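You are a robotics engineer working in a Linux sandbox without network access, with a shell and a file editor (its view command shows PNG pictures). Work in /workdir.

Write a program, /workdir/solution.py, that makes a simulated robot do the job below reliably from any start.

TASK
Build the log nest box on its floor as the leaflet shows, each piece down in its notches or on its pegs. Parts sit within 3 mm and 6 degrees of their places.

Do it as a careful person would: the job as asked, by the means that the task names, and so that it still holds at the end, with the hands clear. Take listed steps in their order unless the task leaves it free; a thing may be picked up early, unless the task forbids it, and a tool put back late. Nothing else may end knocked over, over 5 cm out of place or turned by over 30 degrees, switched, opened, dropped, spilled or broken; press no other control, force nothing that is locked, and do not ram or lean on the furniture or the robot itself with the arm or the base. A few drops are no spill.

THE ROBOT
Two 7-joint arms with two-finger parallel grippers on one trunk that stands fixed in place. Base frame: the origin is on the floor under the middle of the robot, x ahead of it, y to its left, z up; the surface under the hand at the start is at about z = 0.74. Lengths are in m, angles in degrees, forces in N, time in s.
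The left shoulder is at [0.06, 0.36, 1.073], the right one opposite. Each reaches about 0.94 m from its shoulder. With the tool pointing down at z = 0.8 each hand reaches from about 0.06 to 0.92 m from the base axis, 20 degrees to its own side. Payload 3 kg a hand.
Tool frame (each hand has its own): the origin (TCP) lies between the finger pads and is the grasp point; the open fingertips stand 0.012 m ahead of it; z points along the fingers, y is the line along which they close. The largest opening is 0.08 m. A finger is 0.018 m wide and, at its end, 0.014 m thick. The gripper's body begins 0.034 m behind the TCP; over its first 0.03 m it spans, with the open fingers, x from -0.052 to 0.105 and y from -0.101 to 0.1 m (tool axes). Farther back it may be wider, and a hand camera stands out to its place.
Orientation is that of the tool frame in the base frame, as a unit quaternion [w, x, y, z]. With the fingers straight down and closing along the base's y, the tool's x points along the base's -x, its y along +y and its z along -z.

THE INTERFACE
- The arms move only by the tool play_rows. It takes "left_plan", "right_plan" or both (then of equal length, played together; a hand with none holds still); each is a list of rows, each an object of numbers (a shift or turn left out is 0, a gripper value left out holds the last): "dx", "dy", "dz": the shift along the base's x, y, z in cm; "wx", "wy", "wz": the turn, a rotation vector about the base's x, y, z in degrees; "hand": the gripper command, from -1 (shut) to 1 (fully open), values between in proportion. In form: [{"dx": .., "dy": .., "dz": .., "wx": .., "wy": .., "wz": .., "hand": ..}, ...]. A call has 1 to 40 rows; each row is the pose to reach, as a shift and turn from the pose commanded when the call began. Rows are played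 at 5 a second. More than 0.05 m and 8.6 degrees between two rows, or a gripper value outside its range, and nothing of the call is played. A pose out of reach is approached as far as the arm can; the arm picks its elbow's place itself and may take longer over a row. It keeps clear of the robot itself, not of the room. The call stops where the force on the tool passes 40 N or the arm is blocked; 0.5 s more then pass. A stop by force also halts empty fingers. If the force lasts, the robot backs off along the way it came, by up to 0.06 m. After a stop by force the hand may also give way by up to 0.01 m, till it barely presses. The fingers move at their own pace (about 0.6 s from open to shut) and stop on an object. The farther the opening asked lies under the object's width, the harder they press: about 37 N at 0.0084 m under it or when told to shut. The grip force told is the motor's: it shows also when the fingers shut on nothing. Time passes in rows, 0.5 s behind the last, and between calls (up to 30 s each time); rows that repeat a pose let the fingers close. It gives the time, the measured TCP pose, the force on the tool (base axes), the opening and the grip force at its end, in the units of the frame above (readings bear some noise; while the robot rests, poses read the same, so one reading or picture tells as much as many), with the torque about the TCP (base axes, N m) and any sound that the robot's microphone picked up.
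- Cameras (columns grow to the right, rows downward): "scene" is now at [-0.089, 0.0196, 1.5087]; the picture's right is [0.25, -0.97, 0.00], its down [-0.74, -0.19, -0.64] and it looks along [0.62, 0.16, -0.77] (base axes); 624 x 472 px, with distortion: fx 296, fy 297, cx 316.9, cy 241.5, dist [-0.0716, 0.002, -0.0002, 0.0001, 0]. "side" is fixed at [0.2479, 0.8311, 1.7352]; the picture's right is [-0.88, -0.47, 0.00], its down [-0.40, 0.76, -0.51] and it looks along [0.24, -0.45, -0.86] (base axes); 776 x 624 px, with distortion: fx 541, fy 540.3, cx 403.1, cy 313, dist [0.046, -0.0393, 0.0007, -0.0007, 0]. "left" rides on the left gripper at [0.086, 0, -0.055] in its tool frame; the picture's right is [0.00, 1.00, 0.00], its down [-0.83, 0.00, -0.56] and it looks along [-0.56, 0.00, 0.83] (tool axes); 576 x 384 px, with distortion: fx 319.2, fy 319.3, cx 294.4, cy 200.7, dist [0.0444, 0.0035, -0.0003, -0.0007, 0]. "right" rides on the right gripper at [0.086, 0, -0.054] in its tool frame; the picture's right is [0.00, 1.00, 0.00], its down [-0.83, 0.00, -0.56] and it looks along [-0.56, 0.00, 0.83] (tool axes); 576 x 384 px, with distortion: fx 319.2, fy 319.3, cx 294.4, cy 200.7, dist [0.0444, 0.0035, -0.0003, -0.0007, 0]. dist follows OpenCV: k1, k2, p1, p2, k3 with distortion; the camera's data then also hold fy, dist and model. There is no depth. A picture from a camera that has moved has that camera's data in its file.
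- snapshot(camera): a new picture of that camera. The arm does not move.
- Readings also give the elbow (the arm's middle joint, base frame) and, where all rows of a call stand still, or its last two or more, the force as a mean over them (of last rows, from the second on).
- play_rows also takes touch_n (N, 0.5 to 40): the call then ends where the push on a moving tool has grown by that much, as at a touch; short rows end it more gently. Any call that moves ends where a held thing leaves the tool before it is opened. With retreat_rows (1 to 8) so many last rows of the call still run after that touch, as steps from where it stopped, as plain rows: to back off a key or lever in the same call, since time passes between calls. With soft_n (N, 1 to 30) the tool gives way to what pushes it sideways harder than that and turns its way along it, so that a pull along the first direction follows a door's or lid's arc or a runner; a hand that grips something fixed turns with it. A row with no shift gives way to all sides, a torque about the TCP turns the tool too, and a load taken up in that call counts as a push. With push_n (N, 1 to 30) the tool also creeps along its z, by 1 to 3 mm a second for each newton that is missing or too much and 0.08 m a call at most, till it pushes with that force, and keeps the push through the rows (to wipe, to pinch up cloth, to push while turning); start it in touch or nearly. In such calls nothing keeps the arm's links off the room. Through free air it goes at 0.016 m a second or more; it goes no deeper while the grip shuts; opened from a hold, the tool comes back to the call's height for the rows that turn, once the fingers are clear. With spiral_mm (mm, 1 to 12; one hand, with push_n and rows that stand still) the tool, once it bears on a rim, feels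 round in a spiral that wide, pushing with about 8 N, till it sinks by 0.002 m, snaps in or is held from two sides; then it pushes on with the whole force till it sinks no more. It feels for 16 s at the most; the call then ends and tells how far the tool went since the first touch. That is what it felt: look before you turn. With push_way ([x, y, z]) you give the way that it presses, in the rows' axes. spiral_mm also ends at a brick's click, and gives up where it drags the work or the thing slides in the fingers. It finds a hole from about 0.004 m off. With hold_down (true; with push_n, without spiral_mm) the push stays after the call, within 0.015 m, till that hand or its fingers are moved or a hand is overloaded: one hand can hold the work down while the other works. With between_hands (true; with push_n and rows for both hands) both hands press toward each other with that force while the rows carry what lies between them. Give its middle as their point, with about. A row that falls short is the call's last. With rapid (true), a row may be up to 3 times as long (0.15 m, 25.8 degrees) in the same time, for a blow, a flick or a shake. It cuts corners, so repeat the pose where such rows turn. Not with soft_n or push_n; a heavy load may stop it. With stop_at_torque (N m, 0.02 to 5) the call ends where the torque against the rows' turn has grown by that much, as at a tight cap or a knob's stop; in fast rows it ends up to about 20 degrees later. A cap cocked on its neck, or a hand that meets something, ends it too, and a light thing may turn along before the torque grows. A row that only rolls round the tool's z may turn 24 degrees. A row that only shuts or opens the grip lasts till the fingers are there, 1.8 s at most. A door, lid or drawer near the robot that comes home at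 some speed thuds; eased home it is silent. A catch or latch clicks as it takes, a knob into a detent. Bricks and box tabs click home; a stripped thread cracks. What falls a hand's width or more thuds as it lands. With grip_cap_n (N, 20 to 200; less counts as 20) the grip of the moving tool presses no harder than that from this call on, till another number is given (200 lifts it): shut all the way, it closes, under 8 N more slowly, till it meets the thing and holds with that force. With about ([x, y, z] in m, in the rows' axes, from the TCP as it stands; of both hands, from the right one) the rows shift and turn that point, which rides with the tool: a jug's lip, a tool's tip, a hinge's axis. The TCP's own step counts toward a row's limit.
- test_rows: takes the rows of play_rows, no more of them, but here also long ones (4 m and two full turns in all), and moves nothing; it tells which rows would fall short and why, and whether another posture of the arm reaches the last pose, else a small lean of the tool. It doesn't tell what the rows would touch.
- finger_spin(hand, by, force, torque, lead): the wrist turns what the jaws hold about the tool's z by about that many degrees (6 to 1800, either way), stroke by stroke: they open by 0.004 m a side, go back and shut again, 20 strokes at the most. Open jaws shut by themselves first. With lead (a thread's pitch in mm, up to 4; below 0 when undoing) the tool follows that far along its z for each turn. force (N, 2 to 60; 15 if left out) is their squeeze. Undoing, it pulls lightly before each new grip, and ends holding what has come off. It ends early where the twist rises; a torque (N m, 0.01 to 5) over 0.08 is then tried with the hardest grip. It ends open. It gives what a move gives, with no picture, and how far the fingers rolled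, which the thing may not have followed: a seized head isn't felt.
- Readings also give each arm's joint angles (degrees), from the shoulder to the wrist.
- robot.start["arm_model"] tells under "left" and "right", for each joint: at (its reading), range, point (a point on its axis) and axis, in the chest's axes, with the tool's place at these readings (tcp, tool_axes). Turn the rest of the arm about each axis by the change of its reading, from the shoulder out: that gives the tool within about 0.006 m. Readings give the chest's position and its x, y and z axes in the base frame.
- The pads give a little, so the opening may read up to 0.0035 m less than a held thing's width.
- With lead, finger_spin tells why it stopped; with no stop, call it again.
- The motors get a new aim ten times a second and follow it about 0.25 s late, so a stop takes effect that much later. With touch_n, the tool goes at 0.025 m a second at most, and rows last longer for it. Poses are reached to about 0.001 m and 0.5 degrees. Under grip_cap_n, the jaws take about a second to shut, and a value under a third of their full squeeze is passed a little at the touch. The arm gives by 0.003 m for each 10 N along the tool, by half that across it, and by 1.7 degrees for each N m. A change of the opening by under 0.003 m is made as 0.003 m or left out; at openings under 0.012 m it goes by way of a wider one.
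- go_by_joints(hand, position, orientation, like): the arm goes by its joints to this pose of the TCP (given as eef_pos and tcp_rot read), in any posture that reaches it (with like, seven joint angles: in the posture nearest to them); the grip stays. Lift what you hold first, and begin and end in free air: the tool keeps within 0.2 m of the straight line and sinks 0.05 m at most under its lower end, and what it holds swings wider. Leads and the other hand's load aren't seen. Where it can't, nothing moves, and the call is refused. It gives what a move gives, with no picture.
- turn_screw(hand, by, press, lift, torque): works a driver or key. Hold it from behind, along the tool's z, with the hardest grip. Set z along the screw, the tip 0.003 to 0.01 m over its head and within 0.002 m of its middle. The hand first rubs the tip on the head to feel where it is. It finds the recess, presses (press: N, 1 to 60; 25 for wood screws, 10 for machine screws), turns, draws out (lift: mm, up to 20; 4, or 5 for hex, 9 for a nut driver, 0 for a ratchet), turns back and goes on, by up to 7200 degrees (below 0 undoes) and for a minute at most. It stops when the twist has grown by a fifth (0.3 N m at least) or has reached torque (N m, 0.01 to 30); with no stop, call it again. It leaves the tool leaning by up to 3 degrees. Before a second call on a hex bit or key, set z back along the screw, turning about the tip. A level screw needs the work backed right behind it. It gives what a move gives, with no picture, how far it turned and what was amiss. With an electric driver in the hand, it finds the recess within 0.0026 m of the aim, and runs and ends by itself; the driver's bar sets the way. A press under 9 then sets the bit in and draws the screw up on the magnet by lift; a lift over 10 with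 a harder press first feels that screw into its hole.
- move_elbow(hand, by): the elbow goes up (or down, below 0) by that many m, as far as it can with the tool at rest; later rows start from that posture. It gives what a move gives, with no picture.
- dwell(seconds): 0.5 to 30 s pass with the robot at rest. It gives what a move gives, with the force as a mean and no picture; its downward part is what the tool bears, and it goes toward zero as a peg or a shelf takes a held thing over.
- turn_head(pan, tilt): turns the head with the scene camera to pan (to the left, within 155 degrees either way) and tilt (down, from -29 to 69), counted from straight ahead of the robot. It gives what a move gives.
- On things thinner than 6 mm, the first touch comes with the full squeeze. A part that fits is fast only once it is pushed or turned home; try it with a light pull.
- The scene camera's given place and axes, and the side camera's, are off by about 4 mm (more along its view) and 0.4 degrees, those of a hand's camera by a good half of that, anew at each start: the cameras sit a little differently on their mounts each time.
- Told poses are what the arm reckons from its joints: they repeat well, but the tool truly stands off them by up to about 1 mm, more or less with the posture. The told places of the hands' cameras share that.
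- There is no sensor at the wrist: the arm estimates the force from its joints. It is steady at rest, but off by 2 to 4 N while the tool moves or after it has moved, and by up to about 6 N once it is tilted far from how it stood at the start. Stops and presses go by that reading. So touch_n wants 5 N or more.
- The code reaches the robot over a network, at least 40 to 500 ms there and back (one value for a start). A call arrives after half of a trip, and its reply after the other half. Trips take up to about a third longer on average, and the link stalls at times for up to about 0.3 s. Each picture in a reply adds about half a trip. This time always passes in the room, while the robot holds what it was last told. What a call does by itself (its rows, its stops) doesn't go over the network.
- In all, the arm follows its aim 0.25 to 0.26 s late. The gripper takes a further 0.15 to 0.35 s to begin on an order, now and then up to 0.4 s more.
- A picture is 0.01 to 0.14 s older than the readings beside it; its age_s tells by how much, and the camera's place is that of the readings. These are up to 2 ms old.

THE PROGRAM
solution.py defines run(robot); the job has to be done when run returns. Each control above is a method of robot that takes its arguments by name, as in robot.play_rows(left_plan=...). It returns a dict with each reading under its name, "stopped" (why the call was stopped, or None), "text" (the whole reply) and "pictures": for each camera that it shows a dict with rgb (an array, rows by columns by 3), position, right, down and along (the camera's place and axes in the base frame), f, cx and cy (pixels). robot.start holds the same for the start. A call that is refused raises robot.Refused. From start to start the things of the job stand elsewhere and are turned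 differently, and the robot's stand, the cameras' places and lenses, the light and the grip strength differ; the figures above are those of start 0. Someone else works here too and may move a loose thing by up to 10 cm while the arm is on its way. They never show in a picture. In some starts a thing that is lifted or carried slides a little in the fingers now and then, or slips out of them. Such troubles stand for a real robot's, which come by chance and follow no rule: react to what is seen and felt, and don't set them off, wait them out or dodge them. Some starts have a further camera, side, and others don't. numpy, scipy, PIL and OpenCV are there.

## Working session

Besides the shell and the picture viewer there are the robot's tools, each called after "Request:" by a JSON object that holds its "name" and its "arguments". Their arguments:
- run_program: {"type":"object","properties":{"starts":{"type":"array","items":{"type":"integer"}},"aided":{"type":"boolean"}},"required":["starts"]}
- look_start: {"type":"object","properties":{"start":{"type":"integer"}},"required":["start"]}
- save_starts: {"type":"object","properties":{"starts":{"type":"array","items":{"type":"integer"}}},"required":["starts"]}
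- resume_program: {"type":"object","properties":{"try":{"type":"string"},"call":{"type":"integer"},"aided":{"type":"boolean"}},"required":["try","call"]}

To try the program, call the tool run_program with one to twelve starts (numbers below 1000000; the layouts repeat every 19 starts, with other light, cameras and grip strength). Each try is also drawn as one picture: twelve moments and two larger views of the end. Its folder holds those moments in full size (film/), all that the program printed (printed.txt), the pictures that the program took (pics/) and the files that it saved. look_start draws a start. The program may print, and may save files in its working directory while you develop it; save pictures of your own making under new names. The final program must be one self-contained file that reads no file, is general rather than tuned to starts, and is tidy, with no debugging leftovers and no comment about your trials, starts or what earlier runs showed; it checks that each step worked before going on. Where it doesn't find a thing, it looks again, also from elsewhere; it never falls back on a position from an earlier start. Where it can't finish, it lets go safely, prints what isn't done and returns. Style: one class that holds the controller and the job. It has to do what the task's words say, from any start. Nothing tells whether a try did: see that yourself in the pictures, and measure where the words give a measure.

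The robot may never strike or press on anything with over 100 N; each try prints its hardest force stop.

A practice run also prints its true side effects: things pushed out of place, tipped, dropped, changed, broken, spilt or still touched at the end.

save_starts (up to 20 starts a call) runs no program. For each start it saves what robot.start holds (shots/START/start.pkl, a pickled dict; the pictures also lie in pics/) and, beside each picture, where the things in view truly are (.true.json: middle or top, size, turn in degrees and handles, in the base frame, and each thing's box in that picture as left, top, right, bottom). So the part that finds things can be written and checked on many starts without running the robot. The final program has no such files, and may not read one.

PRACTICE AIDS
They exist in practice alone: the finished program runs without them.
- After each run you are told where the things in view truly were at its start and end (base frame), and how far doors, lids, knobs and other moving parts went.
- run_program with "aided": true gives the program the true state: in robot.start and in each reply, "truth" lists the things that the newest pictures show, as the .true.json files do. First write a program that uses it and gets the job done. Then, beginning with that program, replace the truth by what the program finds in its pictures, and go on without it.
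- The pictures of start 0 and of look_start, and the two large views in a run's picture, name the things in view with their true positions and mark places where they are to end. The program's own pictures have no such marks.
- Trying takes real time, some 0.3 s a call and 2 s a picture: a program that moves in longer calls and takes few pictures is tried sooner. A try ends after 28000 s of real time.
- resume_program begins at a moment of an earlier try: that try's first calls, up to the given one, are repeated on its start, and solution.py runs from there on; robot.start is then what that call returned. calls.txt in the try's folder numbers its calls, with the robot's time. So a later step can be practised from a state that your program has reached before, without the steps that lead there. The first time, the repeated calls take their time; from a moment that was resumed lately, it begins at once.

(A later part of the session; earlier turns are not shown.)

```bash
cd /workdir && cat src/c_arm.py src/d_job.py
```

```text
# ---------------------------------------------------------------- the hand and its ways to hold a part

DOWN = np.diag([-1.0, 1.0, -1.0, 1.0])
WRIST_BACK, WRIST_ASIDE, ARM_LENGTH = 0.207, 0.088, 0.714
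# kind: width, height of the grasp point, and its shifts towards the hand's camera to build and to fetch with (mm)
GRASPS = {
    "long log": (22, 4.5, (18, 30, 4, 40, -15), (-35, 85, -85)),
    "short log": (22, 4.5, (3, 14, 24, -12, -24), (67, -67)),
    "ridge": (22, 4.5, (18, 30, 40, -18), (-35, 85, -85)),
    "gable": (22, 51, (0,), ()),
    "roof": (14, 19.5, (0, 15, -15, 28), ()),
    "chimney": (20, 22, (0,), ()),
}
# how the second hand takes a gable over from the hand that found it lying flat
SECOND_GRIP = frame(55 * MM, 0, 18 * MM, pitch=45) @ DOWN


@cache
def turns(kind):
    """The turns about its own upright that leave a part looking the same."""
    return [frame(yaw=yaw) for yaw in range(0, 360, 30 if kind == "chimney" else 180)]


def hand_boxes(shut, opening):
    """The hand as columns along the tool's z (mm): from x, to x, from |y|, to |y|, and how far ahead each reaches."""
    inner, outer = shut / 2, opening / 2
    return np.array([(-9, 9, inner, outer + 14, 12), (-10, 10, inner, outer + 20, -7), (-11, 11, inner, outer + 27, -14),
                     (-35, 35, -1, 104, -31), (-55, -30, -1, 21, -42), (30, 116, -1, 21, -41), (-98, 98, -1, 98, -102)])


def gap_to(cloud, tool, boxes):
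    """The least distance (mm, 40 at most) between the hand's columns and the cloud."""
    local = apply(inv(tool), cloud) / MM
    local = local[(abs(local[:, :2]) < 160).all(1) & (local[:, 2] < boxes[:, 4].max() + 40)]
    x, y, z = local[:, :1], abs(local[:, 1:2]), local[:, 2:]
    x0, x1, y0, y1, ahead = boxes.T
    return np.maximum.reduce([x0 - x, x - x1, np.where(y0 < 0, -99, y0 - y), y - y1, z - ahead]).min(initial=40)


def gap_to_table(tool, boxes):
    corners = np.array([(x, y, b[4]) for b in boxes for x in b[:2] for y in (b[3], -b[3])]) * MM
    return (apply(tool, corners)[:, 2].min() - TABLE) / MM


def grips_from_above(width, height, shifts, ends=(), rolls=()):
    """Grips with the hand upright, pitched or rolled. A rough one serves to fetch a part, not to build with."""
    for (rank, shift), pitch, roll in product(enumerate(shifts + ends), (0, 12, -12, 22, -22, 32), (0, *rolls)):
        lean = frame(-shift * MM, 0, 0 if roll else height * MM, roll=roll) @ frame(pitch=pitch)
        tilt = np.radians(abs(pitch))
        back = (height + roll ** 2 / 100 + abs(roll) / 7 if roll else 0) + 9 * np.tan(tilt) - 12 * (1 / np.cos(tilt) - 1)
        rough = bool(roll or shift in ends)
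        cost = 0.4 * rank + abs(pitch) / 8 + abs(roll) / 2 + 8 * rough
        yield Record(pose=lean @ frame(z=back * MM) @ DOWN, width=width, cost=cost, rough=rough)


@cache
def grips(kind, rough=False):
    """Ways to hold a part, upright or fallen, the plainest first. Each has the tool's pose in the part's frame."""
    found = list(grips_from_above(*GRASPS[kind], (7, -7, 12, -12, 16, -16, 20, -20) if kind in LOGS else ()))
    if kind == "chimney":
        found += [Record(pose=frame(z=14 * MM, pitch=pitch) @ frame(z=7.5 * MM) @ DOWN, width=20, cost=5, rough=False)
                  for pitch in (45, -45, 60, -60)]
    else:
        middle, lying = (frame(z=28 * MM), list(grips_from_above(56, 4.5, (0,)))) if kind == "gable" else (UPRIGHT, found)
        found = found + [changed(grip, pose=middle @ inv(lie) @ grip.pose, rough=True)
                         for grip in lying for lie in lies(kind)[1:]]
    return [changed(grip, hand=hand) for grip in cheapest(found) if rough or not grip.rough
            if gap_to(SHAPES[kind].cloud, grip.pose, hand_boxes(grip.width + 12, grip.width + 12)) > 0.8 for hand in HANDS]


def fingertips(part):
    """Tool poses, in the part's level frame, that set the shut fingertips on its top, each with its lean."""
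    points = apply(lie_of(part), part.shape.points)
    end = points[:, 0].max() / MM - 12
    top = points[abs(points[:, 0]) > 5 * MM, 2].max()
    for x, yaw, pitch in product((20, -20, end, -end) if part.kind in LOGS else (0,), range(0, 360, 90), (0, 28, -28)):
        spot = frame(x * MM, points[:, 1].mean(), top, yaw, pitch)
        yield spot @ frame(-9 * np.sign(pitch) * MM, 0, 12 * MM) @ DOWN, abs(pitch)


def shoves(part):
    """What fingertips on its top can do to a part: their way in its level frame, whether it rolls, and its new pose."""
    flat = part.kind == "roof" or (part.kind == "gable" and lie_of(part) is not UPRIGHT)
    for side in (-1, 1):
        for way in [(30, 0, 0), (60, 0, 0)] + [(0, 30, 0), (0, 60, 0)] * flat:
            way = np.multiply(way, side * MM)
            yield way, False, level(part) @ frame(*way) @ lie_of(part)
        if part.kind in LOGS:
            pose = level(part) @ frame(y=side * 18.5 * MM, roll=-side * 90) @ lie_of(part)
            if pose[2, 2] > -0.5 or part.kind != "ridge":
                yield np.array([0, side * 37 * MM, 0]), True, pose @ frame(roll=180 * (pose[2, 2] < -0.5))


def meeting(grip):
    """Where a gable is handed over: before the chest, with each hand leaning in from its own side."""
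    first, second = grip.pose[:3, 2], SECOND_GRIP[:3, 2]
    left, up = (second - first) * (1 if grip.hand == "left" else -1), -first - second
    pose = np.eye(4)
    pose[:3, :3] = [axis / norm(axis) for axis in (np.cross(left, up), left, up)]
    return frame(0.46, 0, TABLE + 0.32, pitch=-25) @ pose


def backed(tool, distance):
    return tool @ frame(z=-distance * MM)


def raised(pose, distance, way=(0, 0, 1)):
    return frame(*np.multiply(way, distance * MM)) @ pose


# ---------------------------------------------------------------- the controller and the job

# outward bearing, radius and lean of the hand for the overview; it also waits at the first
LOOKOUTS = ((42, 0.38, 16), (0, 0.38, 24), (-46, 0.4, 20), (-34, 0.67, 8), (-12, 0.67, 8), (10, 0.67, 8), (32, 0.67, 8))
WAITING_JOINTS = [-20, -21, -20, 136, -6, 80, 6]
PATIENCE = 16
ON_TABLE = spread(8, 8, 0.4, 0.05, 0.05, 4)
ANYHOW = spread(8, 8, 6, 15, 5, 5)
HOUSE = spread(2, 2, 0.6, 0.08, 0.08, 0.7)
IN_HAND = spread(5, 0.4, 2, 0.7, 3, 0.4)
SLIDE = spread(4, 0.4, 2.5, 0.5, 3, 0.4)
IN_PLACE = spread(2, 2, 3, 2, 2, 1.5)


def leeway(part):
    """How far a loose part may be from where it was last seen."""
    return IN_PLACE if askew(part) else np.kron(np.eye(2), abs(lie_of(part)[:3, :3].T)) @ ON_TABLE


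class NestBoxBuilder:
    """Finds the parts, and builds them up piece by piece. What goes amiss raises a RuntimeError and is tried anew."""

    def __init__(self, robot):
        self.robot = robot
        self.readings = robot.start
        arms = robot.start["arm_model"]
        self.shoulders = {h: np.add(robot.start["chest position"], arms[h]["point"][0]) for h in HANDS}
        self.wrist_middles = {h: np.mean(arms[h]["range"][6]) * np.sign(arms[h]["axis"][6][2]) for h in HANDS}
        self.mounts = {hand: np.eye(4) for hand in HANDS}
        self.house = []
        self.loose = []
        self.fixtures = []
        self.ground = None
        self.held = None
        self.reaching = None
        self.mishaps = []

    # ------------------------------------------------------------ moving

    def tool(self, hand):
        pose = frame(*self.readings[hand + "_eef_pos"])
        pose[:3, :3] = Rotation.from_quat(np.roll(self.readings[hand + "_tcp_rot"], -1)).as_matrix()
        return pose

    def width(self, hand):
        return self.readings[hand + "_width"] / MM

    def polar(self, hand, tool):
        """A tool pose seen from the shoulder: bearing, radius, height, twist against the bearing, and two leans."""
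        x, y, _ = tool[:3, 3] - self.shoulders[hand]
        bearing, middle = np.degrees(np.arctan2(y, x)), self.wrist_middles[hand]
        turned = tool @ DOWN
        yaw = np.degrees(np.arctan2(turned[1, 0] - turned[0, 1], turned[0, 0] + turned[1, 1]))
        lean = np.degrees(untwist(frame(yaw=-yaw) @ turned)[3:5])
        return np.array([bearing, np.hypot(x, y), tool[2, 3], (yaw - bearing - middle + 180) % 360 - 180 + middle, *lean])

    def from_polar(self, hand, polar):
        bearing, radius, z, yaw, *lean = polar
        return (frame(*self.shoulders[hand][:2], z, bearing) @ frame(radius, yaw=yaw)
                @ twist(np.r_[0, 0, 0, np.radians(lean), 0]) @ DOWN)

    def strain(self, hand, tool):
        """How awkward a pose is for the arm; infinite out of reach."""
        x, y, z = apply(inv(tool), self.shoulders[hand])
        stretch = np.hypot(np.hypot(x, y) - WRIST_ASIDE, z + WRIST_BACK)
        if not 0.2 < stretch < ARM_LENGTH - 0.004:
            return np.inf
        yaw = self.polar(hand, tool)[3]
        if abs(yaw - self.wrist_middles[hand]) > 152:
            return np.inf
        return 0.03 / (ARM_LENGTH - stretch) + max(0.25 - stretch, 0) * 80 + (yaw / 130) ** 2

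    def arm_gap(self, hand, tool, cloud):
        """The least distance (mm) between the cloud and the forearm, which keeps above the line from wrist to shoulder."""
        wrist = apply(tool, np.array([0, 0, -WRIST_BACK]))
        arm, tall = self.shoulders[hand] - wrist, cloud[cloud[:, 2] > wrist[2] - 0.13] - wrist
        return norm(tall - np.outer(np.clip(tall @ arm / (arm @ arm), 0, 1), arm), axis=1).min(initial=1) / MM - 80

    def rows(self, hand, poses, opening=None):
        start, rows, last = self.tool(hand), [], np.zeros(3)
        for pose in poses:
            turn = Rotation.from_matrix(pose[:3, :3] @ start[:3, :3].T).as_rotvec(degrees=True)
            last = min(turn, turn * (1 - 360 / max(norm(turn), 1e-9)), key=lambda way: norm(way - last))
            row = dict(zip(("dx", "dy", "dz", "wx", "wy", "wz"), np.r_[(pose - start)[:3, 3] * 100, last].tolist()))
            rows.append(row if opening is None else {**row, "hand": float(np.clip(opening / 40 - 1, -1, 1))})
        return {hand + "_plan": rows}

    def play(self, hand, poses, opening=None, **options):
        """Plays the poses, and tells whether they were played to the end."""
        poses = [*poses, poses[-1]]
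        for chunk in np.array_split(poses, -(-len(poses) // 40)):
            self.readings = self.robot.play_rows(**self.rows(hand, chunk, opening), **options)
            if self.held and self.width(self.held.hand) < self.held.width - 6:
                self.mishaps.append(self.tool(self.held.hand)[:3, 3])
                kind, self.held = self.held.part.kind, None
                raise RuntimeError(f"the {kind} left the fingers")
            if self.readings["stopped"]:
                return False
        return True

    def move(self, hand, goal):
        """Moves straight to the goal."""
        start = self.tool(hand)
        length, angle = apart(start, goal)
        count = int(max(length / 0.03, angle / 6)) + 1
        poses = [start @ twist(untwist(inv(start) @ goal) * (k + 1) / count) for k in range(count)]
        if not self.play(hand, poses) or apart(self.tool(hand), goal)[0] > 3 * MM:
            raise RuntimeError(f"the {hand} hand did not get where it should")

    def withdraw(self, hand):
        """Draws the hand back along its fingers, gently at first."""
        self.play(hand, [backed(self.tool(hand), way) for way in (3, 9, 18, 32, 52, 74, 90)])
        self.reaching = None

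    def set_fingers(self, hand, opening):
        self.play(hand, [self.tool(hand)] * 2, opening)

    def scene(self):
        return self.house + self.loose + self.fixtures

    def route(self, hand, start, goal, load=None):
        """Poses that lead over everything, swinging about the shoulder; None if there is no clear way."""
        cloud = cloud_of(without(self.scene(), load and load.part))
        boxes = hand_boxes(0, 50)
        if load:
            local = apply(inv(load.seat), load.part.shape.cloud) / MM
            boxes = np.vstack([boxes, (local[:, 0].min(), local[:, 0].max(), -1, abs(local[:, 1]).max(), local[:, 2].max())])
        a, b = self.polar(hand, start), self.polar(hand, goal)
        wanted = min(28, *(gap_to(cloud, pose, boxes) - 2 for pose in (start, goal)))
        ways = sorted(product(np.arange(0, 0.25, 0.03), (1, 0.62, 0.5, 0.38)), key=lambda way: way[0] + 0.25 * (1 - way[1]))
        for rise, radius in ways:
            nodes = np.array([a, a, a, b, b, b])
            nodes[1:5, 2] = np.maximum(nodes[1:5, 2], min(a[2], b[2]) + rise)
            nodes[2:4, 1] = np.minimum(nodes[2:4, 1], radius)
            poses = []
            for one, other in zip(nodes, nodes[1:]):
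                way = abs(other - one)
                length = norm([np.radians(way[0]) * max(one[1], other[1]), way[1], way[2]])
                count = int(np.ceil(max(length / 0.042, norm([abs((other - one)[[0, 3]].sum()), *way[4:]]) / 7)))
                poses += [self.from_polar(hand, one + (other - one) * (k + 1) / count) for k in range(count)]
            if all(gap_to(cloud, pose, boxes) >= wanted and self.arm_gap(hand, pose, cloud) > 0
                   and gap_to_table(pose, boxes) > 10 for pose in poses):
                return poses or [goal]
        return None

    def travel(self, hand, goal, opening=None, exact=True):
        load = self.held if self.held and self.held.hand == hand else None
        poses = self.route(hand, self.tool(hand), goal, load)
        if poses is None:
            raise RuntimeError(f"no clear way for the {hand} hand")
        if not self.play(hand, poses, opening):
            raise RuntimeError(f"the {hand} hand was stopped on its way ({self.readings['stopped']})")
        if exact and apart(self.tool(hand), goal)[0] > 3 * MM:
            self.move(hand, goal)

    def wound_up(self, hand):
        """Whether the shoulder's first and third joints have turned against each other."""
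        joints = self.readings[hand + "_joint angles"]
        return abs(joints[0] - joints[2]) > 45

    def lookout(self, hand, bearing, radius, lean):
        return self.from_polar(hand, (bearing * np.sign(self.shoulders[hand][1]), radius, TABLE + 0.34, 0, 0, lean))

    def park(self, hand):
        goal = self.lookout(hand, *LOOKOUTS[0])
        if apart(self.tool(hand), goal)[0] > 0.01:
            self.travel(hand, goal, 80, exact=False)
        if self.wound_up(hand):
            orientation = np.roll(Rotation.from_matrix(goal[:3, :3]).as_quat(), 1).tolist()
            self.readings = self.robot.go_by_joints(hand=hand, position=goal[:3, 3].tolist(), orientation=orientation,
                                                    like=WAITING_JOINTS)

    # ------------------------------------------------------------ looking

    def look(self, hand):
        picture = self.robot.snapshot(camera=hand)["pictures"][hand]
        view = make_view(picture, hand, self.tool(hand), self.width(hand) * MM)
        view.pose = view.told @ self.mounts[hand]
        return view

    def look_from(self, hand, poses):
        self.park(other_than(hand))
        views = []
        for pose in poses:
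            self.travel(hand, pose, 80, exact=False)
            views.append(self.look(hand))
            views[-1].colours = colours(views[-1])
        return views

    def overview(self):
        """Pictures of the whole table from both hands."""
        return [view for hand in HANDS for view in self.look_from(hand, [self.lookout(hand, *at) for at in LOOKOUTS])]

    def close_views(self, hand, spot):
        """Pictures of a spot from two sides, or of the nearest spot that the hand can get over."""
        bearing, radius = self.polar(hand, frame(*spot[:2]))[:2]
        height, cloud = cloud_of(self.house)[:, 2].max() + 0.12, cloud_of(self.scene())
        over = self.from_polar(hand, (bearing, np.clip(radius, 0.36, 0.68), height, 0, 0, 0))[:3, 3]
        poses = [frame(*over, bearing + yaw, 8) @ DOWN for yaw in (-80, 80)]
        return self.look_from(hand, [pose for pose in poses if self.berth(hand, pose, 80, cloud)[0] < 3])
```

```bash
cd /workdir && cat src/e_job.py
```

```text
    def survey(self):
        """Finds the table, the leaflet, the house and the loose parts anew."""
        views = self.overview()
        self.ground = find_ground(views)
        self.fixtures = [find_leaflet(views, self.ground)]
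        guesses = [part for part in candidates(views, SECTIONS, 0.45) if self.ground[cells(part.pose[:3, 3])]]
        first = not self.house
        if first:
            likeliest = []
            for part in guesses:
                if len(likeliest) < 14 and not clashes(part, likeliest):
                    likeliest.append(part)
            fit(views, [([part], ON_TABLE) for part in likeliest], self.fixtures, (6, 5, 4, 3, 2, 2), self.mounts)
        self.loose = []
        self.find_house(views, [part.pose for part in guesses if part.kind == "floor"])
        self.find_loose(views, [part for part in guesses if part.kind != "floor"])
        if first:
            self.calibrate(views)
        self.find_missing(views)
        for count in range(1, len(self.house))[-2:]:
            if not self.sits(views, self.house[count]):
                del self.house[count:]
                self.find_missing(views)
                break
        self.find_ridge(views)

    def calibrate(self, views):
        """Finds how each camera truly sits on its hand."""
        for hand in HANDS[::-1]:
            middle = self.shoulders[hand][:2] * [1, 0.6] + [0.42, 0]
            spots = [part.pose[:2, 3] for part in self.house + self.loose]
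            views += self.close_views(hand, min(spots, key=lambda spot: norm(spot - middle)))
        bodies = [([part], leeway(part)) for part in self.house + self.loose]
        fit(views, bodies, self.scene(), (8, 5, 3, 2, 2, 2), self.mounts)

    def house_at(self, pose, count):
        """The floor, lying flat at that place, with so many pieces on it."""
        floor = resting("floor", *pose[:2, 3], heading(pose))
        return [make_part("floor", floor)] + [make_part(kind, floor @ place) for kind, place in STEPS[:count]]

    def pieces_to_come(self):
        return self.house_at(self.house[0].pose, len(STEPS))[len(self.house):]

    def find_house(self, views, poses):
        """Finds the house where it stood or at one of the poses, with the next piece if that has come to sit."""
        for pose in [part.pose for part in self.house[:1]] + poses:
            if self.house and pose[:3, 0] @ self.house[0].pose[:3, 0] < 0:
                pose = pose @ frame(yaw=180)
            house = self.house_at(pose, len(self.house[1:]))
            near = best_views(views, house[0])
            fit(near, [(house, ON_TABLE)], house + self.fixtures, (8, 6, 4, 3, 2))
            if likeness(near, house[0], house + self.fixtures) > 0.62:
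                self.house = house
                self.house += [piece for piece in self.pieces_to_come()[:1] if self.sits(views, piece)]
                return
        raise RuntimeError("the floor was not found")

    def sits(self, views, piece):
        """Whether the pictures show a piece of the house in its place."""
        seen, near, scene = changed(piece), best_views(views, piece), without(self.scene(), piece)
        fit(near, [([seen], IN_PLACE)], scene, (5, 4, 3, 2))
        off, angle = apart(seen.pose, piece.pose)
        return off < 2.5 * MM and angle < 5 and likeness(near, seen, scene) > 0.62

    def missing(self):
        """How many parts of each kind are needed and not found yet. The ridge counts as a long log."""
        needed = Counter(piece.kind.replace("ridge", "long log") for piece in self.pieces_to_come())
        return needed - Counter(part.kind for part in self.loose)

    def find_loose(self, views, guesses):
        """Finds the parts that stand on the table, and logs that lie on their sides."""
        bars = [*product(("long log", "short log"), lies("long log")[:2]), ("gable", UPRIGHT)]
        found = []
        for guess in guesses:
            if clashes(guess, self.scene() + found):
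                continue
            options = [make_part(kind, resting(kind, *guess.pose[:2, 3], heading(guess.pose), lie))
                       for kind, lie in (bars if SECTIONS[guess.kind][0] == "wood" else [(guess.kind, UPRIGHT)])]
            best = likeliest_fit(views, options, leeway, self.scene() + found)
            if best.likeness > 0.72:
                found.append(best)
        for part in sorted(found, key=lambda part: -part.likeness):
            if self.missing()[part.kind]:
                self.loose.append(part)

    def find_missing(self, views):
        """Seeks the missing parts in any pose; failing that, looks closely where things went amiss and at the house."""
        spots = [self.house[0].pose[:3, 3], *self.mishaps[-1:]]
        while self.missing():
            if any([self.find_fallen(views, kind) for kind in self.missing()]):
                continue
            if not spots:
                break
            spot = spots.pop()
            views += self.close_views(min(HANDS, key=lambda hand: norm(self.shoulders[hand] - spot)), spot)

    def find_fallen(self, views, kind):
        """Seeks one more part of that kind, and tells whether it found one."""
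        guesses = fallen_guesses(views, kind, self.scene(), self.ground)
        part = likeliest_fit(views, guesses, lambda part: ANYHOW, self.scene())
        if part.likeness < 0.62:
            return False
        if not askew(part):
            part.pose = settled(part)
            fit(best_views(views, part), [([part], leeway(part))], self.scene(), (4, 3, 2))
        self.loose.append(part)
        return True

    def find_ridge(self, views):
        """Tells the ridge from the long logs by its peg."""
        if any(piece.kind == "ridge" for piece in self.house):
            return
        options = [(peg_likeness(views, pose, without(self.scene(), log)), log, pose)
                   for log in self.loose if log.kind == "long log"
                   for pose in [log.pose, log.pose @ frame(roll=180)][: 1 if lie_of(log) is UPRIGHT else 2]]
        score, log, pose = max(options, key=lambda option: option[0], default=(0, None, None))
        if score > (0.5 if self.missing()["long log"] else 0):
            log.kind, log.shape, log.pose = "ridge", SHAPES["ridge"], pose

    # ------------------------------------------------------------ planning

    def berth(self, hand, tool, width, cloud):
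        """What it costs to have the hand there with that width between its fingers, and the opening that suits best."""
        best = (np.inf, None)
        strain = np.inf if tool[2, 2] > -0.45 else max(self.strain(hand, pose) for pose in (tool, backed(tool, 90)))
        if strain < np.inf and self.arm_gap(hand, tool, cloud) > 0:
            strain += 5 * sum(norm(tool[:3, 3] - spot) < 0.02 for spot in self.mishaps)
            for play in (1.5, 2.5, 3.5, 5, 8):
                boxes = hand_boxes(width, width + 2 * play)
                gap = gap_to(cloud, tool, boxes)
                if gap < 1 or gap_to_table(tool, boxes) < 0.4:
                    break
                best = min(best, (strain + 6 / (gap + 0.5) + 4 / play, width + 2 * play))
        return best

    def holds(self, part, obstacles, ways):
        """How those of the grips that can do so hold the part where it is."""
        cloud = cloud_of([other for other in without(obstacles, part) if distance(other, part) < 0.45])
        for grip, turn in product(ways, turns(part.kind)):
            cost, opening = self.berth(grip.hand, part.pose @ turn @ grip.pose, grip.width, cloud)
            if opening:
                yield Record(grip=grip, pose=part.pose @ turn, opening=opening, berth=cost, cost=grip.cost + cost)

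    def effort(self, part, obstacles):
        """The cost of the best way to take a part up."""
        return min((hold.cost for hold in islice(self.holds(part, obstacles, grips(part.kind, True)), 12)), default=99)

    def make_plan(self, act, part, take, goal, cost=0.0, **more):
        """A plan to take a part by that hold and bring it to the goal; up is the way in which it comes off there."""
        plan = Record(act=act, part=part, hand=take.grip.hand, start=take.pose, grip=take.grip.pose, seat=take.grip.pose,
                      width=take.grip.width, opening=take.opening, release=take.opening, goal=goal, up=(0, 0, 1),
                      cost=take.cost + cost)
        return changed(plan, **more)

    def carries(self, act, part, takes, goal, **more):
        """The plans that bring a part from one of these holds to the goal."""
        ways = {id(take.grip): take.grip for take in takes}.values()
        puts = self.holds(make_part(part.kind, goal), without(self.scene(), part), ways)
        return [self.make_plan(act, part, take, put.pose, put.berth, release=put.opening, **more)
                for put in puts for take in takes if take.grip is put.grip]

    def first_workable(self, plans):
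        """The cheapest of the plans whose whole way is clear and within the arm's reach."""
        for plan in cheapest(plans, 25):
            self.park(other_than(plan.hand))
            if self.wound_up(plan.hand) and not self.held:
                self.park(plan.hand)
            take, put = plan.start @ plan.grip, plan.goal @ plan.grip
            lifted = self.tool(plan.hand) if self.held else backed(take, 90)
            there = self.route(plan.hand, self.tool(plan.hand), lifted)
            across = self.route(plan.hand, lifted, raised(put, 70, plan.up), plan)
            if there and across:
                poses = there[::-5][::-1] + [take] + across[::5] + across[-1:] + [put]
                if not any("fall short" in key for key in self.robot.test_rows(**self.rows(plan.hand, poses))):
                    return plan
        return None

    def room(self, obstacles):
        """A map of how far each cell is from the obstacles and the table's rim."""
        free = cv2.erode(self.ground, np.ones((31, 31))) * (height_map(obstacles) < 2 * MM)
        return cv2.distanceTransform(free.astype(np.uint8), cv2.DIST_L2, 5) * CELL

    def free_spots(self, part, lie, obstacles):
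        """Places and headings on the open table for a part, roomy and near ones first."""
        room, wanted = self.room(obstacles), 0.12 if part.kind == "gable" else 0.06
        places, spots = GRID[::12, ::12].reshape(-1, 2), []
        way = norm(places - part.pose[:2, 3], axis=1) + norm(places - self.house[0].pose[:2, 3], axis=1)
        for yaw in range(0, 180 if lie is UPRIGHT else 360, 30):
            footprint = apply(frame(yaw=yaw) @ lie, part.shape.cloud[::7])[:, :2]
            gap = room[cells(places[:, None] + footprint)].min(1)
            spots += [(way[i] - 15 * min(gap[i], wanted), *places[i], yaw) for i in np.flatnonzero(gap > 0.022)]
        return [spot[1:] for spot in sorted(spots)]

    def plans_aside(self, part, takes, act):
        """Plans that bring a part from these holds to where it can be taken at ease, however far the house has grown."""
        kind, to_come = part.kind, self.pieces_to_come()
        obstacles = without(self.scene(), part) + to_come
        puts = cheapest(self.holds(next(piece for piece in to_come if piece.kind == kind), self.house, grips(kind)))
        usable = [put.grip for put in puts if put.cost < puts[0].cost + 8]
        lie = min(lies(kind), key=lambda lie: (lie @ takes[0].grip.pose)[2, 2])
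        plans = []
        for spot in self.free_spots(part, lie, obstacles):
            later = make_part(kind, resting(kind, *spot, lie if kind == "chimney" else UPRIGHT))
            if options := self.carries(act, part, takes, resting(kind, *spot, lie)):
                if any(hold.berth < 2.5 for hold in self.holds(later, obstacles, usable[:12])):
                    plans.append(options)
            if len(plans) == 6:
                break
        return sum(plans, [])

    def plan_aside(self, part, rough=False):
        takes = cheapest(islice(self.holds(part, self.scene(), grips(part.kind, rough)), 30), 6)
        return takes and self.first_workable(self.plans_aside(part, takes, self.fetch))

    def plan_shove(self, part, wanted):
        """A plan to slide or roll a part with the shut fingertips, to a pose that passes the test and has most room."""
        others = without(self.scene(), part)
        room, cloud, plans = self.room(others), cloud_of(others), []
        before = room[cells(cloud_of([part]))]
        for way, rolls, outcome in shoves(part):
            shift = (outcome - part.pose)[:3, 3]
            after = [room[cells(cloud_of([part]) + share * shift)] for share in (0.5, 1)]
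            gain = np.minimum(after[1], 0.1).mean() - np.minimum(before, 0.1).mean()
            if max(np.mean(gaps == 0) for gaps in after) > np.mean(before == 0) + 0.01 or not wanted(outcome, gain):
                continue
            slide = frame(*level(part)[:3, :3] @ way)
            for (tips, lean), hand in product(fingertips(part), HANDS):
                tool = level(part) @ tips
                cost = max(self.berth(hand, pose, 0, cloud)[0] for pose in (tool, slide @ tool)) + lean / 8 - 200 * gain
                if cost < np.inf and not (rolls and lean):
                    take = Record(grip=Record(hand=hand, pose=inv(part.pose) @ tool, width=0), pose=part.pose, opening=0, cost=cost)
                    plans.append(self.make_plan(self.shove, part, take, slide @ part.pose, rolls=rolls, outcome=outcome))
        return self.first_workable(plans)

    def plan_righting(self, part):
        """A plan that takes a fallen part a step towards standing upright on the table."""
        if askew(part):
            return self.plan_aside(part) or self.plan_aside(part, True)
        if part.kind in LOGS:
            return self.plan_shove(part, lambda outcome, gain: outcome[2, 2] > 0.9)
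        plans = []
        for take in self.holds(part, self.scene(), [grip for grip in grips("gable", True) if grip.pose[0, 2] > -0.01]):
            goal, hand = meeting(take.grip), take.grip.hand
            cost = self.strain(hand, goal @ take.grip.pose) + self.strain(other_than(hand), goal @ SECOND_GRIP)
            plans.append(self.make_plan(self.hand_over, part, take, goal, cost, release=76))
        return self.first_workable(plans)

    def plan_access(self, parts):
        """A plan that moves one of the parts, or what hems it in, to a better place."""
        efforts = [self.effort(part, self.scene()) for part in parts]
        blockers = [other for part, effort in zip(parts, efforts) for other in without(self.loose, *parts)
                    if distance(part, other) < 0.2 and effort > self.effort(part, without(self.scene(), other)) + 4]
        plans = chain((self.plan_aside(part) for part in blockers + parts),
                      (self.plan_aside(part, True) for part in parts + blockers),
                      (self.plan_shove(part, lambda outcome, gain: gain > 0) for part in parts
                       if part.kind != "chimney" and not askew(part)))
        return next(filter(None, plans), None)

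    def plan_building(self, parts, piece):
        """A plan that builds one of the parts in as that piece; those near the house go first."""
        plans = []
        for part in parts:
            takes = list(self.holds(part, self.scene(), grips(part.kind)))
            farness = 15 * min(distance(part, self.house[0]), 0.28)
            plans += [changed(plan, cost=plan.cost + farness) for plan in
                      self.carries(self.build_in, part, takes, piece.pose, up=piece.pose[:3, 2]) if plan.cost < 18]
        return self.first_workable(plans)

    def plan_next(self):
        """The next thing to do: right what has fallen, clear away what the house would hem in, or build."""
        fallen = [part for part in self.loose if askew(part) or (lie_of(part) is not UPRIGHT and part.kind != "chimney")]
        for part in sorted(fallen, key=lambda part: -cloud_of([part])[:, 2].mean()):
            if plan := self.plan_righting(part) or self.plan_access([part]):
                return plan

        piece = self.pieces_to_come()[0]
        standing, grown = without(self.loose, *fallen), self.house + [piece] + self.fixtures
        hemmed = [part for part in standing if distance(part, self.house[0]) < 0.3
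                  and self.effort(part, grown) > self.effort(part, self.fixtures) + 3]
        parts = [part for part in hemmed if part.kind == piece.kind][:1] or [part for part in standing if part.kind == piece.kind]
        for part in without(hemmed, *parts):
            if plan := self.plan_aside(part):
                return plan
        if plan := self.plan_building(parts, piece) or self.plan_access(parts):
            return plan
        raise RuntimeError(f"no hand can get at a {piece.kind}" if parts else f"no {piece.kind} was found")

    # ------------------------------------------------------------ handling

    def confirm(self, hand, part):
        """Looks whether a loose part and its neighbours lie as they should, and corrects the part's pose."""
        views, others = [self.look(hand)], without(self.scene(), part)
        fit(views, [([part], leeway(part))], self.scene(), (12, 8, 5, 3, 2, 2))
        rolled = likeness(views, changed(part, pose=part.pose @ frame(roll=90)), others) if part.kind in LOGS else 0
        if likeness(views, part, others) < max(0.6, rolled - 0.04):
            raise RuntimeError(f"the {part.kind} does not lie as expected")
        for other in without(self.loose, part):
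            share, amount = agreement([shrunk(views[0])], other, self.scene())
            if amount > 30 and share < 0.35:
                raise RuntimeError(f"a {other.kind} is no longer where it was")

    def reach(self, hand, tool, opening):
        """Goes along the fingers to the pose, ready to stop at a touch."""
        self.reaching = Record(hand=hand, opening=opening)
        self.play(hand, [backed(tool, way) for way in range(85, -1, -5)], touch_n=8)
        if apart(self.tool(hand), tool)[0] > 3.5 * MM:
            self.mishaps.append(tool[:3, 3])
            raise RuntimeError(f"the {hand} hand met something")

    def approach(self, plan):
        """Brings the fingers to the plan's part, after a close look at it."""
        plan.part.pose = plan.start
        self.travel(plan.hand, backed(plan.start @ plan.grip, 90), plan.opening)
        self.confirm(plan.hand, plan.part)
        self.reach(plan.hand, plan.part.pose @ plan.grip, plan.opening)

    def squeeze(self, hand, width):
        self.set_fingers(hand, 0)
        if abs(self.width(hand) - width) > 3:
            raise RuntimeError(f"the {hand} fingers did not close on their part")

    def pick(self, plan):
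        self.approach(plan)
        self.squeeze(plan.hand, plan.width)
        self.loose, self.held = without(self.loose, plan.part), plan
        self.withdraw(plan.hand)

    def sight(self):
        """Measures how the held part sits in the fingers, and gives the picture."""
        plan = self.held
        views = [self.look(plan.hand)]
        plan.part.pose = self.tool(plan.hand) @ inv(plan.grip)
        if plan.part.kind == "chimney":
            fit(views, [([plan.part], IN_HAND)], [], (16, 10, 6, 4, 3, 2))
        else:
            search([shrunk(views[0])], plan.part, SLIDE, IN_HAND)
        plan.seat = inv(plan.part.pose) @ self.tool(plan.hand)
        return views

    def sight_house(self):
        """Measures, in one picture, both the held part and where the house stands."""
        views = self.sight()
        self.house = self.house_at(self.house[0].pose, len(self.house) - 1)
        scene = self.scene() + [self.held.part]
        fit(views, [(self.house, HOUSE)], scene, (8, 5, 3, 2, 2))
        shares, amounts = np.transpose([agreement(views, piece, scene) for piece in self.house])
        if shares @ amounts < 0.35 * (amounts.sum() - 20):
            raise RuntimeError("the house is no longer as it was")

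    def lower(self, goal, start):
        """Brings the held part down onto the goal by touch, from that height, and tells how many mm it stays short."""
        plan = self.held
        heights = [*range(start, 20, -5), 20, 19, 17, *range(15, 0, -2), -0.3]
        self.reaching = Record(hand=plan.hand, opening=plan.release)
        self.play(plan.hand, [raised(goal, height, plan.up) @ plan.seat for height in heights], touch_n=8)
        return (self.tool(plan.hand) - goal @ plan.seat)[:3, 3] @ plan.up / MM

    def release(self):
        """Lets go and draws the hand back."""
        plan, self.held = self.held, None
        self.set_fingers(plan.hand, plan.release)
        self.withdraw(plan.hand)

    def set_down(self, plan):
        self.travel(plan.hand, raised(plan.goal, 70) @ plan.seat)
        self.sight()
        self.move(plan.hand, raised(plan.goal, 45) @ plan.seat)
        self.lower(plan.goal, 40)
        self.release()
        plan.part.pose = plan.goal
        self.loose.append(plan.part)
        self.confirm(plan.hand, plan.part)

    def fetch(self, plan):
        self.pick(plan)
        self.set_down(plan)

    def put_away(self):
        """Sets the held part down on the open table."""
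        held = self.held
        held.part.pose = self.tool(held.hand) @ inv(held.grip)
        take = Record(grip=Record(hand=held.hand, pose=held.grip, width=held.width), pose=held.part.pose, opening=0, cost=0)
        plan = self.first_workable(self.plans_aside(held.part, [take], self.set_down))
        if not plan:
            raise RuntimeError(f"there is no place to put the {held.part.kind}")
        self.held = plan
        self.set_down(plan)

    def shove(self, plan):
        """Presses lightly on the part's top and drags it; a log that rolls rises over its rounded edge."""
        self.approach(plan)
        tool, way = plan.part.pose @ plan.grip, (plan.goal - plan.start)[:3, 3]
        self.play(plan.hand, [frame(*way * share) @ raised(tool, 2.7 * plan.rolls * np.sin(np.pi * share) - 2)
                              for share in (0, 0, *np.linspace(0, 1, 13))])
        self.withdraw(plan.hand)
        plan.part.pose = plan.outcome
        self.confirm(plan.hand, plan.part)

    def hand_over(self, plan):
        """Takes a flat gable by its edges; the other hand takes it by its faces and stands it up."""
        other = other_than(plan.hand)
        self.pick(plan)
        self.travel(plan.hand, plan.goal @ plan.grip)
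        self.sight()
        tool = plan.part.pose @ SECOND_GRIP
        self.travel(other, backed(tool, 90), 46)
        self.reach(other, tool, 46)
        self.squeeze(other, 22)
        self.release()
        self.held = changed(plan, hand=other, grip=SECOND_GRIP, seat=SECOND_GRIP, width=22, release=38)
        self.put_away()

    def build_in(self, plan):
        hand, part = plan.hand, plan.part
        place = inv(self.house[0].pose) @ plan.goal

        def over(height):
            return raised(self.house[0].pose @ place, height, plan.up) @ plan.seat

        self.pick(plan)
        self.travel(hand, over(70))
        self.sight_house()
        for height in (22, 32, 22):
            self.move(hand, over(height))
            self.sight_house()
            if self.lower(self.house[0].pose @ place, height - 2) < 3:
                break
        else:
            raise RuntimeError(f"the {part.kind} does not go down")
        self.release()
        views = [self.look(hand)]
        part.pose = self.house[0].pose @ place
        fit(views, [(self.house, HOUSE), ([part], IN_PLACE)], self.scene() + [part], (10, 7, 5, 3, 2, 2))
        off, angle = apart(part.pose, self.house[0].pose @ place)
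        if off > 6 * MM or angle > 6 or likeness(views, part, self.scene()) < 0.5:
            raise RuntimeError(f"the {part.kind} does not sit in its place")
        self.house = self.house_at(self.house[0].pose, len(self.house))

    def clear_hands(self):
        """Draws back a hand that is down among the parts, and puts what is still held on the table."""
        if self.reaching:
            if not (self.held and self.held.hand == self.reaching.hand):
                self.set_fingers(self.reaching.hand, self.reaching.opening)
            self.withdraw(self.reaching.hand)
        if self.held:
            self.put_away()

    # ------------------------------------------------------------ the job

    def build(self):
        """Builds till the house is whole, or till too many tries have brought it no further."""
        patience, best, sure = PATIENCE, 0, False
        while len(self.house) <= len(STEPS) and patience > 0:
            try:
                if sure:
                    plan = self.plan_next()
                    plan.act(plan)
                else:
                    self.clear_hands()
                    self.survey()
                patience, sure = patience - 1, True
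            except (RuntimeError, self.robot.Refused) as trouble:
                print(f"Step {len(self.house)}: {trouble}.")
                patience, sure = patience - 1, False
            if len(self.house) > best:
                patience, best, self.mishaps = PATIENCE, len(self.house), []

    def finish(self):
        """Frees and parks both hands, and tells what is not done."""
        try:
            self.clear_hands()
            for hand in HANDS:
                self.park(hand)
        except (RuntimeError, self.robot.Refused) as trouble:
            print(f"While clearing the hands: {trouble}.")
            if self.held:
                self.held.up, part = (0, 0, 1), self.held.part
                part.pose = self.tool(self.held.hand) @ inv(self.held.seat)
                height = int((cloud_of([part])[:, 2].min() - TABLE) / MM)
                self.lower(raised(part.pose, -height), height)
                self.release()
        left = [kind for kind, _ in STEPS[len(self.house[1:]):]]
        print(f"Not built in: {', '.join(left)}." if left else "The nest box is built.")


def run(robot):
    builder = NestBoxBuilder(robot)
    builder.build()
    builder.finish()
```

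```bash
cd /workdir && cat src/z_dev.py; cat dev/kit.py dev/surv.py dev/t4.py; ls runs exp dev
```

```text
# ======== development hook (not part of the final program)
def run(robot):
    import pickle, time, traceback, os
    from collections import Counter
    LOG = open('log.txt', 'w'); FITS = []; N = [0]; T = [0.0]; STATES = []; TRUTH = {}; TOOLS = {}
    def log(*a):
        print('[%d %.0fs]' % (N[0], T[0]), *a, file=LOG, flush=True)
    class Proxy:
        start = robot.start
        Refused = robot.Refused
        def __getattr__(s, name):
            def call(**k):
                N[0] += 1
                o = getattr(robot, name)(**k)
                T[0] = o.get('time', T[0])
                if name == 'test_rows':
                    if any('fall short' in q for q in o): log('TEST', o['text'][:300])
                elif name != 'snapshot':
                    h = 'left' if 'left_plan' in k or k.get('hand') == 'left' else 'right'
                    TOOLS[N[0]] = (h, o[h + '_eef_pos'], o[h + '_tcp_rot'], o[h + '_width'], o[h + '_force'])
                    if o['stopped'] or 'sound' in o['text'].lower() or 'heard' in o['text'].lower(): log('STOP', h, o['stopped'], o[h + '_eef_pos'], o[h + '_force'], o[h + '_width'], {q: v for q, v in o.items() if 'sound' in q or 'hear' in q})
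                    if o[h + '_elbow'][2] < 1.05: log('low elbow', h, o[h + '_elbow'])
                elif 'truth' in o: TRUTH[N[0]] = o['truth']
                return o
            return call
    g = globals()
    def tw(T): return np.array2string(untwist(T) * [1e3, 1e3, 1e3, 57.3, 57.3, 57.3], precision=1, suppress_small=True, max_line_width=200)
    def state(s): return {k: ([(p.kind, p.pose.copy()) for p in v] if k in ('house', 'loose', 'fixtures') else np.packbits(v > 0) if k == 'ground' else dict(v)) for k, v in vars(s).items() if k in ('house', 'loose', 'fixtures', 'ground', 'mounts') and v is not None}
    def dump(): pickle.dump((FITS, STATES, TRUTH, TOOLS), open('fits.pkl', 'wb'))
    real_fit = fit
    def my_fit(views, bodies, scene, radii, mounts=None):
        before = [b[0][0].pose.copy() for b in bodies]
        real_fit(views, bodies, scene, radii, mounts)
        if mounts: log('mounts', *(tw(m) for m in mounts.values()))
        if len(views) == 1 and views[0].light.shape[0] > 300:
            FITS.append((views[0].n, views[0].hand, views[0].pose, views[0].width, [(p.kind, p.pose.copy()) for p in (scene + [q for b in bodies for q in b[0] if all(q is not r for r in scene)])], before))
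            for (parts, sp), b in zip(bodies, before):
                sa = np.array([agreement(views, p, scene) for p in parts])
                log('   fit', parts[0].kind, tw(inv(b) @ parts[0].pose), 'like %.2f' % likeness(views, parts[0], scene), 'agr %.2f amt %d' % (sa[:, 0] @ sa[:, 1] / (sa[:, 1].sum() + 1e-6), sa[:, 1].sum()))
    g['fit'] = my_fit
    real_search = search
    def my_search(views, part, *a):
        b = part.pose.copy(); r = real_search(views, part, *a); log('   search', part.kind, tw(inv(b) @ part.pose), 'score %.2f' % r); return r
    g['search'] = my_search
    class Dev(NestBoxBuilder):
        def look(s, hand):
            v = super().look(hand); v.n = N[0]; v.width = s.width(hand); return v
        def survey(s):
            n = N[0]
            try: super().survey()
            finally:
                log('survey from', n, 'house', len(s.house) - 1, dict(Counter(p.kind for p in s.loose)), np.sort([getattr(p, 'likeness', 1) for p in s.loose])[:4].round(2))
        def plan_next(s):
            if DEV_SURVEYS and len(s.house) in DEV_SURVEYS and s.forced:
                DEV_SURVEYS.remove(len(s.house)); s.survey()
            STATES.append((N[0], state(s))); dump()
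            t = time.process_time(); plan, b = super().plan_next()
            log('== step', len(s.house), 'build' if b else 'ASIDE', plan.hand, plan.part.kind, plan.part.pose[:2, 3].round(3), 'cost %.1f open %d' % (plan.cost, plan.opening), 'grip', tw(plan.grip @ DOWN), '%.0fs' % (time.process_time() - t))
            return plan, b
        def lower(s, goal, *a):
            h = s.held.hand; f0 = np.array(s.readings[h + '_force']); r = super().lower(goal, *a)
            log('   lower short %.2f' % r, 'dF', (s.readings[h + '_force'] - f0).round(1), 'w', s.readings[h + '_width'], 'err', tw(inv(goal) @ s.tool(h) @ inv(s.held.grip))); return r
    job = Dev(Proxy()); t0 = time.time()
    job.forced = int(abs(robot.start['left_eef_pos'][0]) * 1e4) % 2
    import builtins
    g['print'] = lambda *a, **k: builtins.print(*a, **k) if k else (log('PRINT', *a), builtins.print('[%d]' % N[0], *a))
    try: job.build()
    except Exception: log(traceback.format_exc()); builtins.print(traceback.format_exc()[-300:])
    dump()
    builtins.print('built', len(job.house) - 1, 'real %.0f' % (time.time() - t0))


DEV_SURVEYS = [4, 13, 17, 20]
import sys,glob,json,pickle,time,os
import numpy as np, cv2
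from PIL import Image
sys.path.insert(0,'/workdir/dev')
from geo import load
G={'__name__':'nb'}
open('/tmp/nb.py','w').write(''.join(open(f).read() for f in sorted(glob.glob('/workdir/src/[a-y]_*.py')))); exec(compile(open('/tmp/nb.py').read(),'/tmp/nb.py','exec'),G)
globals().update({k:v for k,v in G.items() if not k.startswith('__')})
CAMT=np.eye(4); CAMT[:3,:3]=np.array([[0,1,0],[-.829,0,-.559],[-.559,0,.829]]).T; CAMT[:3,3]=[.086,0,-.055]
def loadview(png,width=0.08):
    d=load(png); T=np.eye(4); T[:3]=np.transpose([d[k] for k in('right','down','along','position')])
    return make_view(d,'left' if 'left' in png else 'right',T@inv(CAMT),width)
COL={'floor':(255,0,255),'long log':(0,255,255),'short log':(0,0,255),'gable':(255,0,0),'ridge':(0,255,0),'roof':(255,255,0),'chimney':(255,255,255),'leaflet':(255,0,255)}
def overlay(view,parts,k=2,scene=None):
    im=cv2.resize(view.rgb,None,fx=k,fy=k,interpolation=cv2.INTER_CUBIC)
    for p in parts:
        i=outline(view,p,scene or parts)
        for u in project(view,apply(p.pose,p.shape.points[i])): cv2.circle(im,tuple(np.round(((u+.5)*k-.5)*8).astype(int)),6,COL[p.kind],-1,cv2.LINE_AA,3)
    return im
def tile(ims,cols,out,scale=1):
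    ims=list(ims)
    while len(ims)%cols: ims.append(0*ims[0])
    M=np.vstack([np.hstack(ims[i:i+cols]) for i in range(0,len(ims),cols)])
    Image.fromarray(cv2.resize(M,None,fx=scale,fy=scale,interpolation=cv2.INTER_AREA)).save(out)
def yawof(T): return np.degrees(np.arctan2(T[1,0],T[0,0]))
def desc(p): return '%s %.1f %.1f %.1f y%.1f'%(p.kind,*(p.pose[:3,3]*1e3),yawof(p.pose))
def picmap(d):
    calls=[int(l.split()[0]) for l in open(d+'/calls.txt') if 'snapshot' in l]
    fs=sorted([f for f in glob.glob(d+'/pics/*.png') if '/000_' not in f],key=lambda f:int(os.path.basename(f).split('_')[0]))
    return dict(zip(calls[::-1],fs[::-1]))
# recorded surveys: views and the state that followed
import sys; sys.path.insert(0,'/workdir/dev')
from kit import *
import re
def surveys(dirs):
    for d in dirs:
        F,S,TR,TO=pickle.load(open(d+'/fits.pkl','rb')); PM=picmap(d)
        for m in re.finditer(r'\[(\d+) \d+s\] survey from (\d+) house (\d+)',open(d+'/log.txt').read()):
            end,a,count=map(int,m.groups()); ns=[n for n in sorted(PM) if a<n<=end]
            st=[s for n,s in S if n>=end]
            if len(ns)<14 or not st: continue
            before=[s for n,s in S if n<=a]
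            yield Record(name='%s:%d'%(d.split('start')[-1],a),dir=d,ns=ns,files=[PM[n] for n in ns],state=st[0],before=before[-1] if before else None,count=count,truth=[TR.get(n) for n in ns])
def views_of(s):
    V=[loadview(f) for f in s.files]
    for v in V: v.pose=v.told@s.state['mounts'][v.hand]; v.colours=colours(v)
    return V
def parts_of(st,*keys): return [make_part(*p) for k in keys for p in st[k]]
# offline: identification on saved overviews, then the planner with a fake robot
from kit import *
class Fake:
    def __init__(s,st): s.start=pickle.load(open(f'shots/{st}/start.pkl','rb'))
    def test_rows(s,**k): return {}
def fakepark(job):
    def park(h):
        T=job.lookout(h,*LOOKOUTS[0]); job.readings[h+'_eef_pos']=T[:3,3]; job.readings[h+'_tcp_rot']=np.roll(Rotation.from_matrix(T[:3,:3]).as_quat(),1)
    job.park=park; park('left'); park('right')
def surveyed(s):
    f=f'/tmp/sw{s}.pkl'; job=NestBoxBuilder(Fake(s))
    if not os.path.exists(f):
        d=[d for d in (f'runs/{r}_start{s}' for r in('007','010','011','009','014','015')) if len(glob.glob(d+'/pics/*.png'))>16][0]
        views=[loadview(f) for f in sorted(glob.glob(d+'/pics/*.png')) if '000_' not in f][:14]
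        for v in views: v.colours=colours(v)
        job.overview=lambda:views; job.close_views=lambda *a:[]; t=time.time()
        job.survey()
        pickle.dump(([(p.kind,p.pose) for p in job.scene()],job.ground),open(f,'wb'))
        print('likeness',np.sort([p.likeness for p in job.loose])[:4].round(2),'%.0fs'%(time.time()-t))
    P,job.ground=pickle.load(open(f,'rb')); P=[make_part(*p) for p in P]; job.house,job.loose,job.fixtures=P[:1],P[1:-1],P[-1:]
    fakepark(job)
    return job
def simulate(job,limit=40,stop=None):
    out=[]
    while len(job.house)<=len(STEPS) and len(out)<limit:
        try: plan=job.plan_next()
        except RuntimeError as e: out.append('FAIL %s'%e); break
        p=plan.part; e=Rotation.from_matrix((plan.grip@DOWN)[:3,:3]).as_euler('XYZ',degrees=True); a=plan.act.__name__
        out.append('%s%s %s c%.1f o%d%s'%('' if a=='build_in' else a.upper()+'(%.2f,%.2f) '%tuple(plan.goal[:2,3]),plan.hand[0],p.kind[:5],plan.cost,plan.opening,' r%dp%d'%(round(e[0]),round(e[1])) if abs(e).max()>1 else ''))
        if a=='build_in':
            job.loose=without(job.loose,p); job.house=job.house_at(job.house[0].pose,len(job.house))
            if stop and stop(job): break
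        elif a=='shove': p.pose=plan.outcome; out[-1]+=' roll'*plan.rolls
        elif a=='hand_over':
            o=other_than(plan.hand); T=plan.goal@SECOND_GRIP; job.readings[o+'_eef_pos']=T[:3,3]; job.readings[o+'_tcp_rot']=np.roll(Rotation.from_matrix(T[:3,:3]).as_quat(),1)
            job.loose=without(job.loose,p); job.held=changed(plan,hand=o,grip=SECOND_GRIP,seat=SECOND_GRIP,width=22)
            def set_down(q): p.pose=q.goal; job.loose.append(p); job.held=None; out.append('put %.2f %.2f c%.1f'%(*q.goal[:2,3],q.cost)); job.park(o)
            job.set_down=set_down
            try: job.put_away()
            except RuntimeError as e: out.append('FAIL %s'%e); break
            del job.set_down
        else: p.pose=plan.goal
    return out
if __name__=='__main__':
  for s in map(int,sys.argv[1:]):
    job=surveyed(s); print('==',s,dict(Counter(p.kind for p in job.loose))); t0=time.time()
    print('; '.join(simulate(job)),'| t %.0f'%(time.time()-t0),flush=True)
dev:
base.py
crop.py
fit1.pkl
fit1.py
fit2.pkl
fit2.py
fit3.pkl
fit3.py
fit4.py
geo.py
kit.py
ov.py
shapefit.py
sheet.py
slides.py
sumlog.py
surv.py
t1.py
t10.py
t11.py
t12.py
t2.py
t3.py
t4.py
t5.py
t6.py
t7.py
t8.py
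t9.py

exp:
e12.py
e13.py
keys.py
reach.py

runs:
002_start7
003_start0
004_start0
005_start0
005_start1
005_start2
005_start3
005_start4
005_start5
005_start6
005_start7
005_start8
005_start9
006_start0
007_start0
007_start18
007_start2
007_start3
007_start5
007_start8
008_start0
009_start0
009_start1
010_start1
010_start2
010_start3
010_start4
010_start5
010_start6
010_start7
010_start8
011_start11
011_start13
011_start14
011_start7
012_start0
012_start3
013_start0
```

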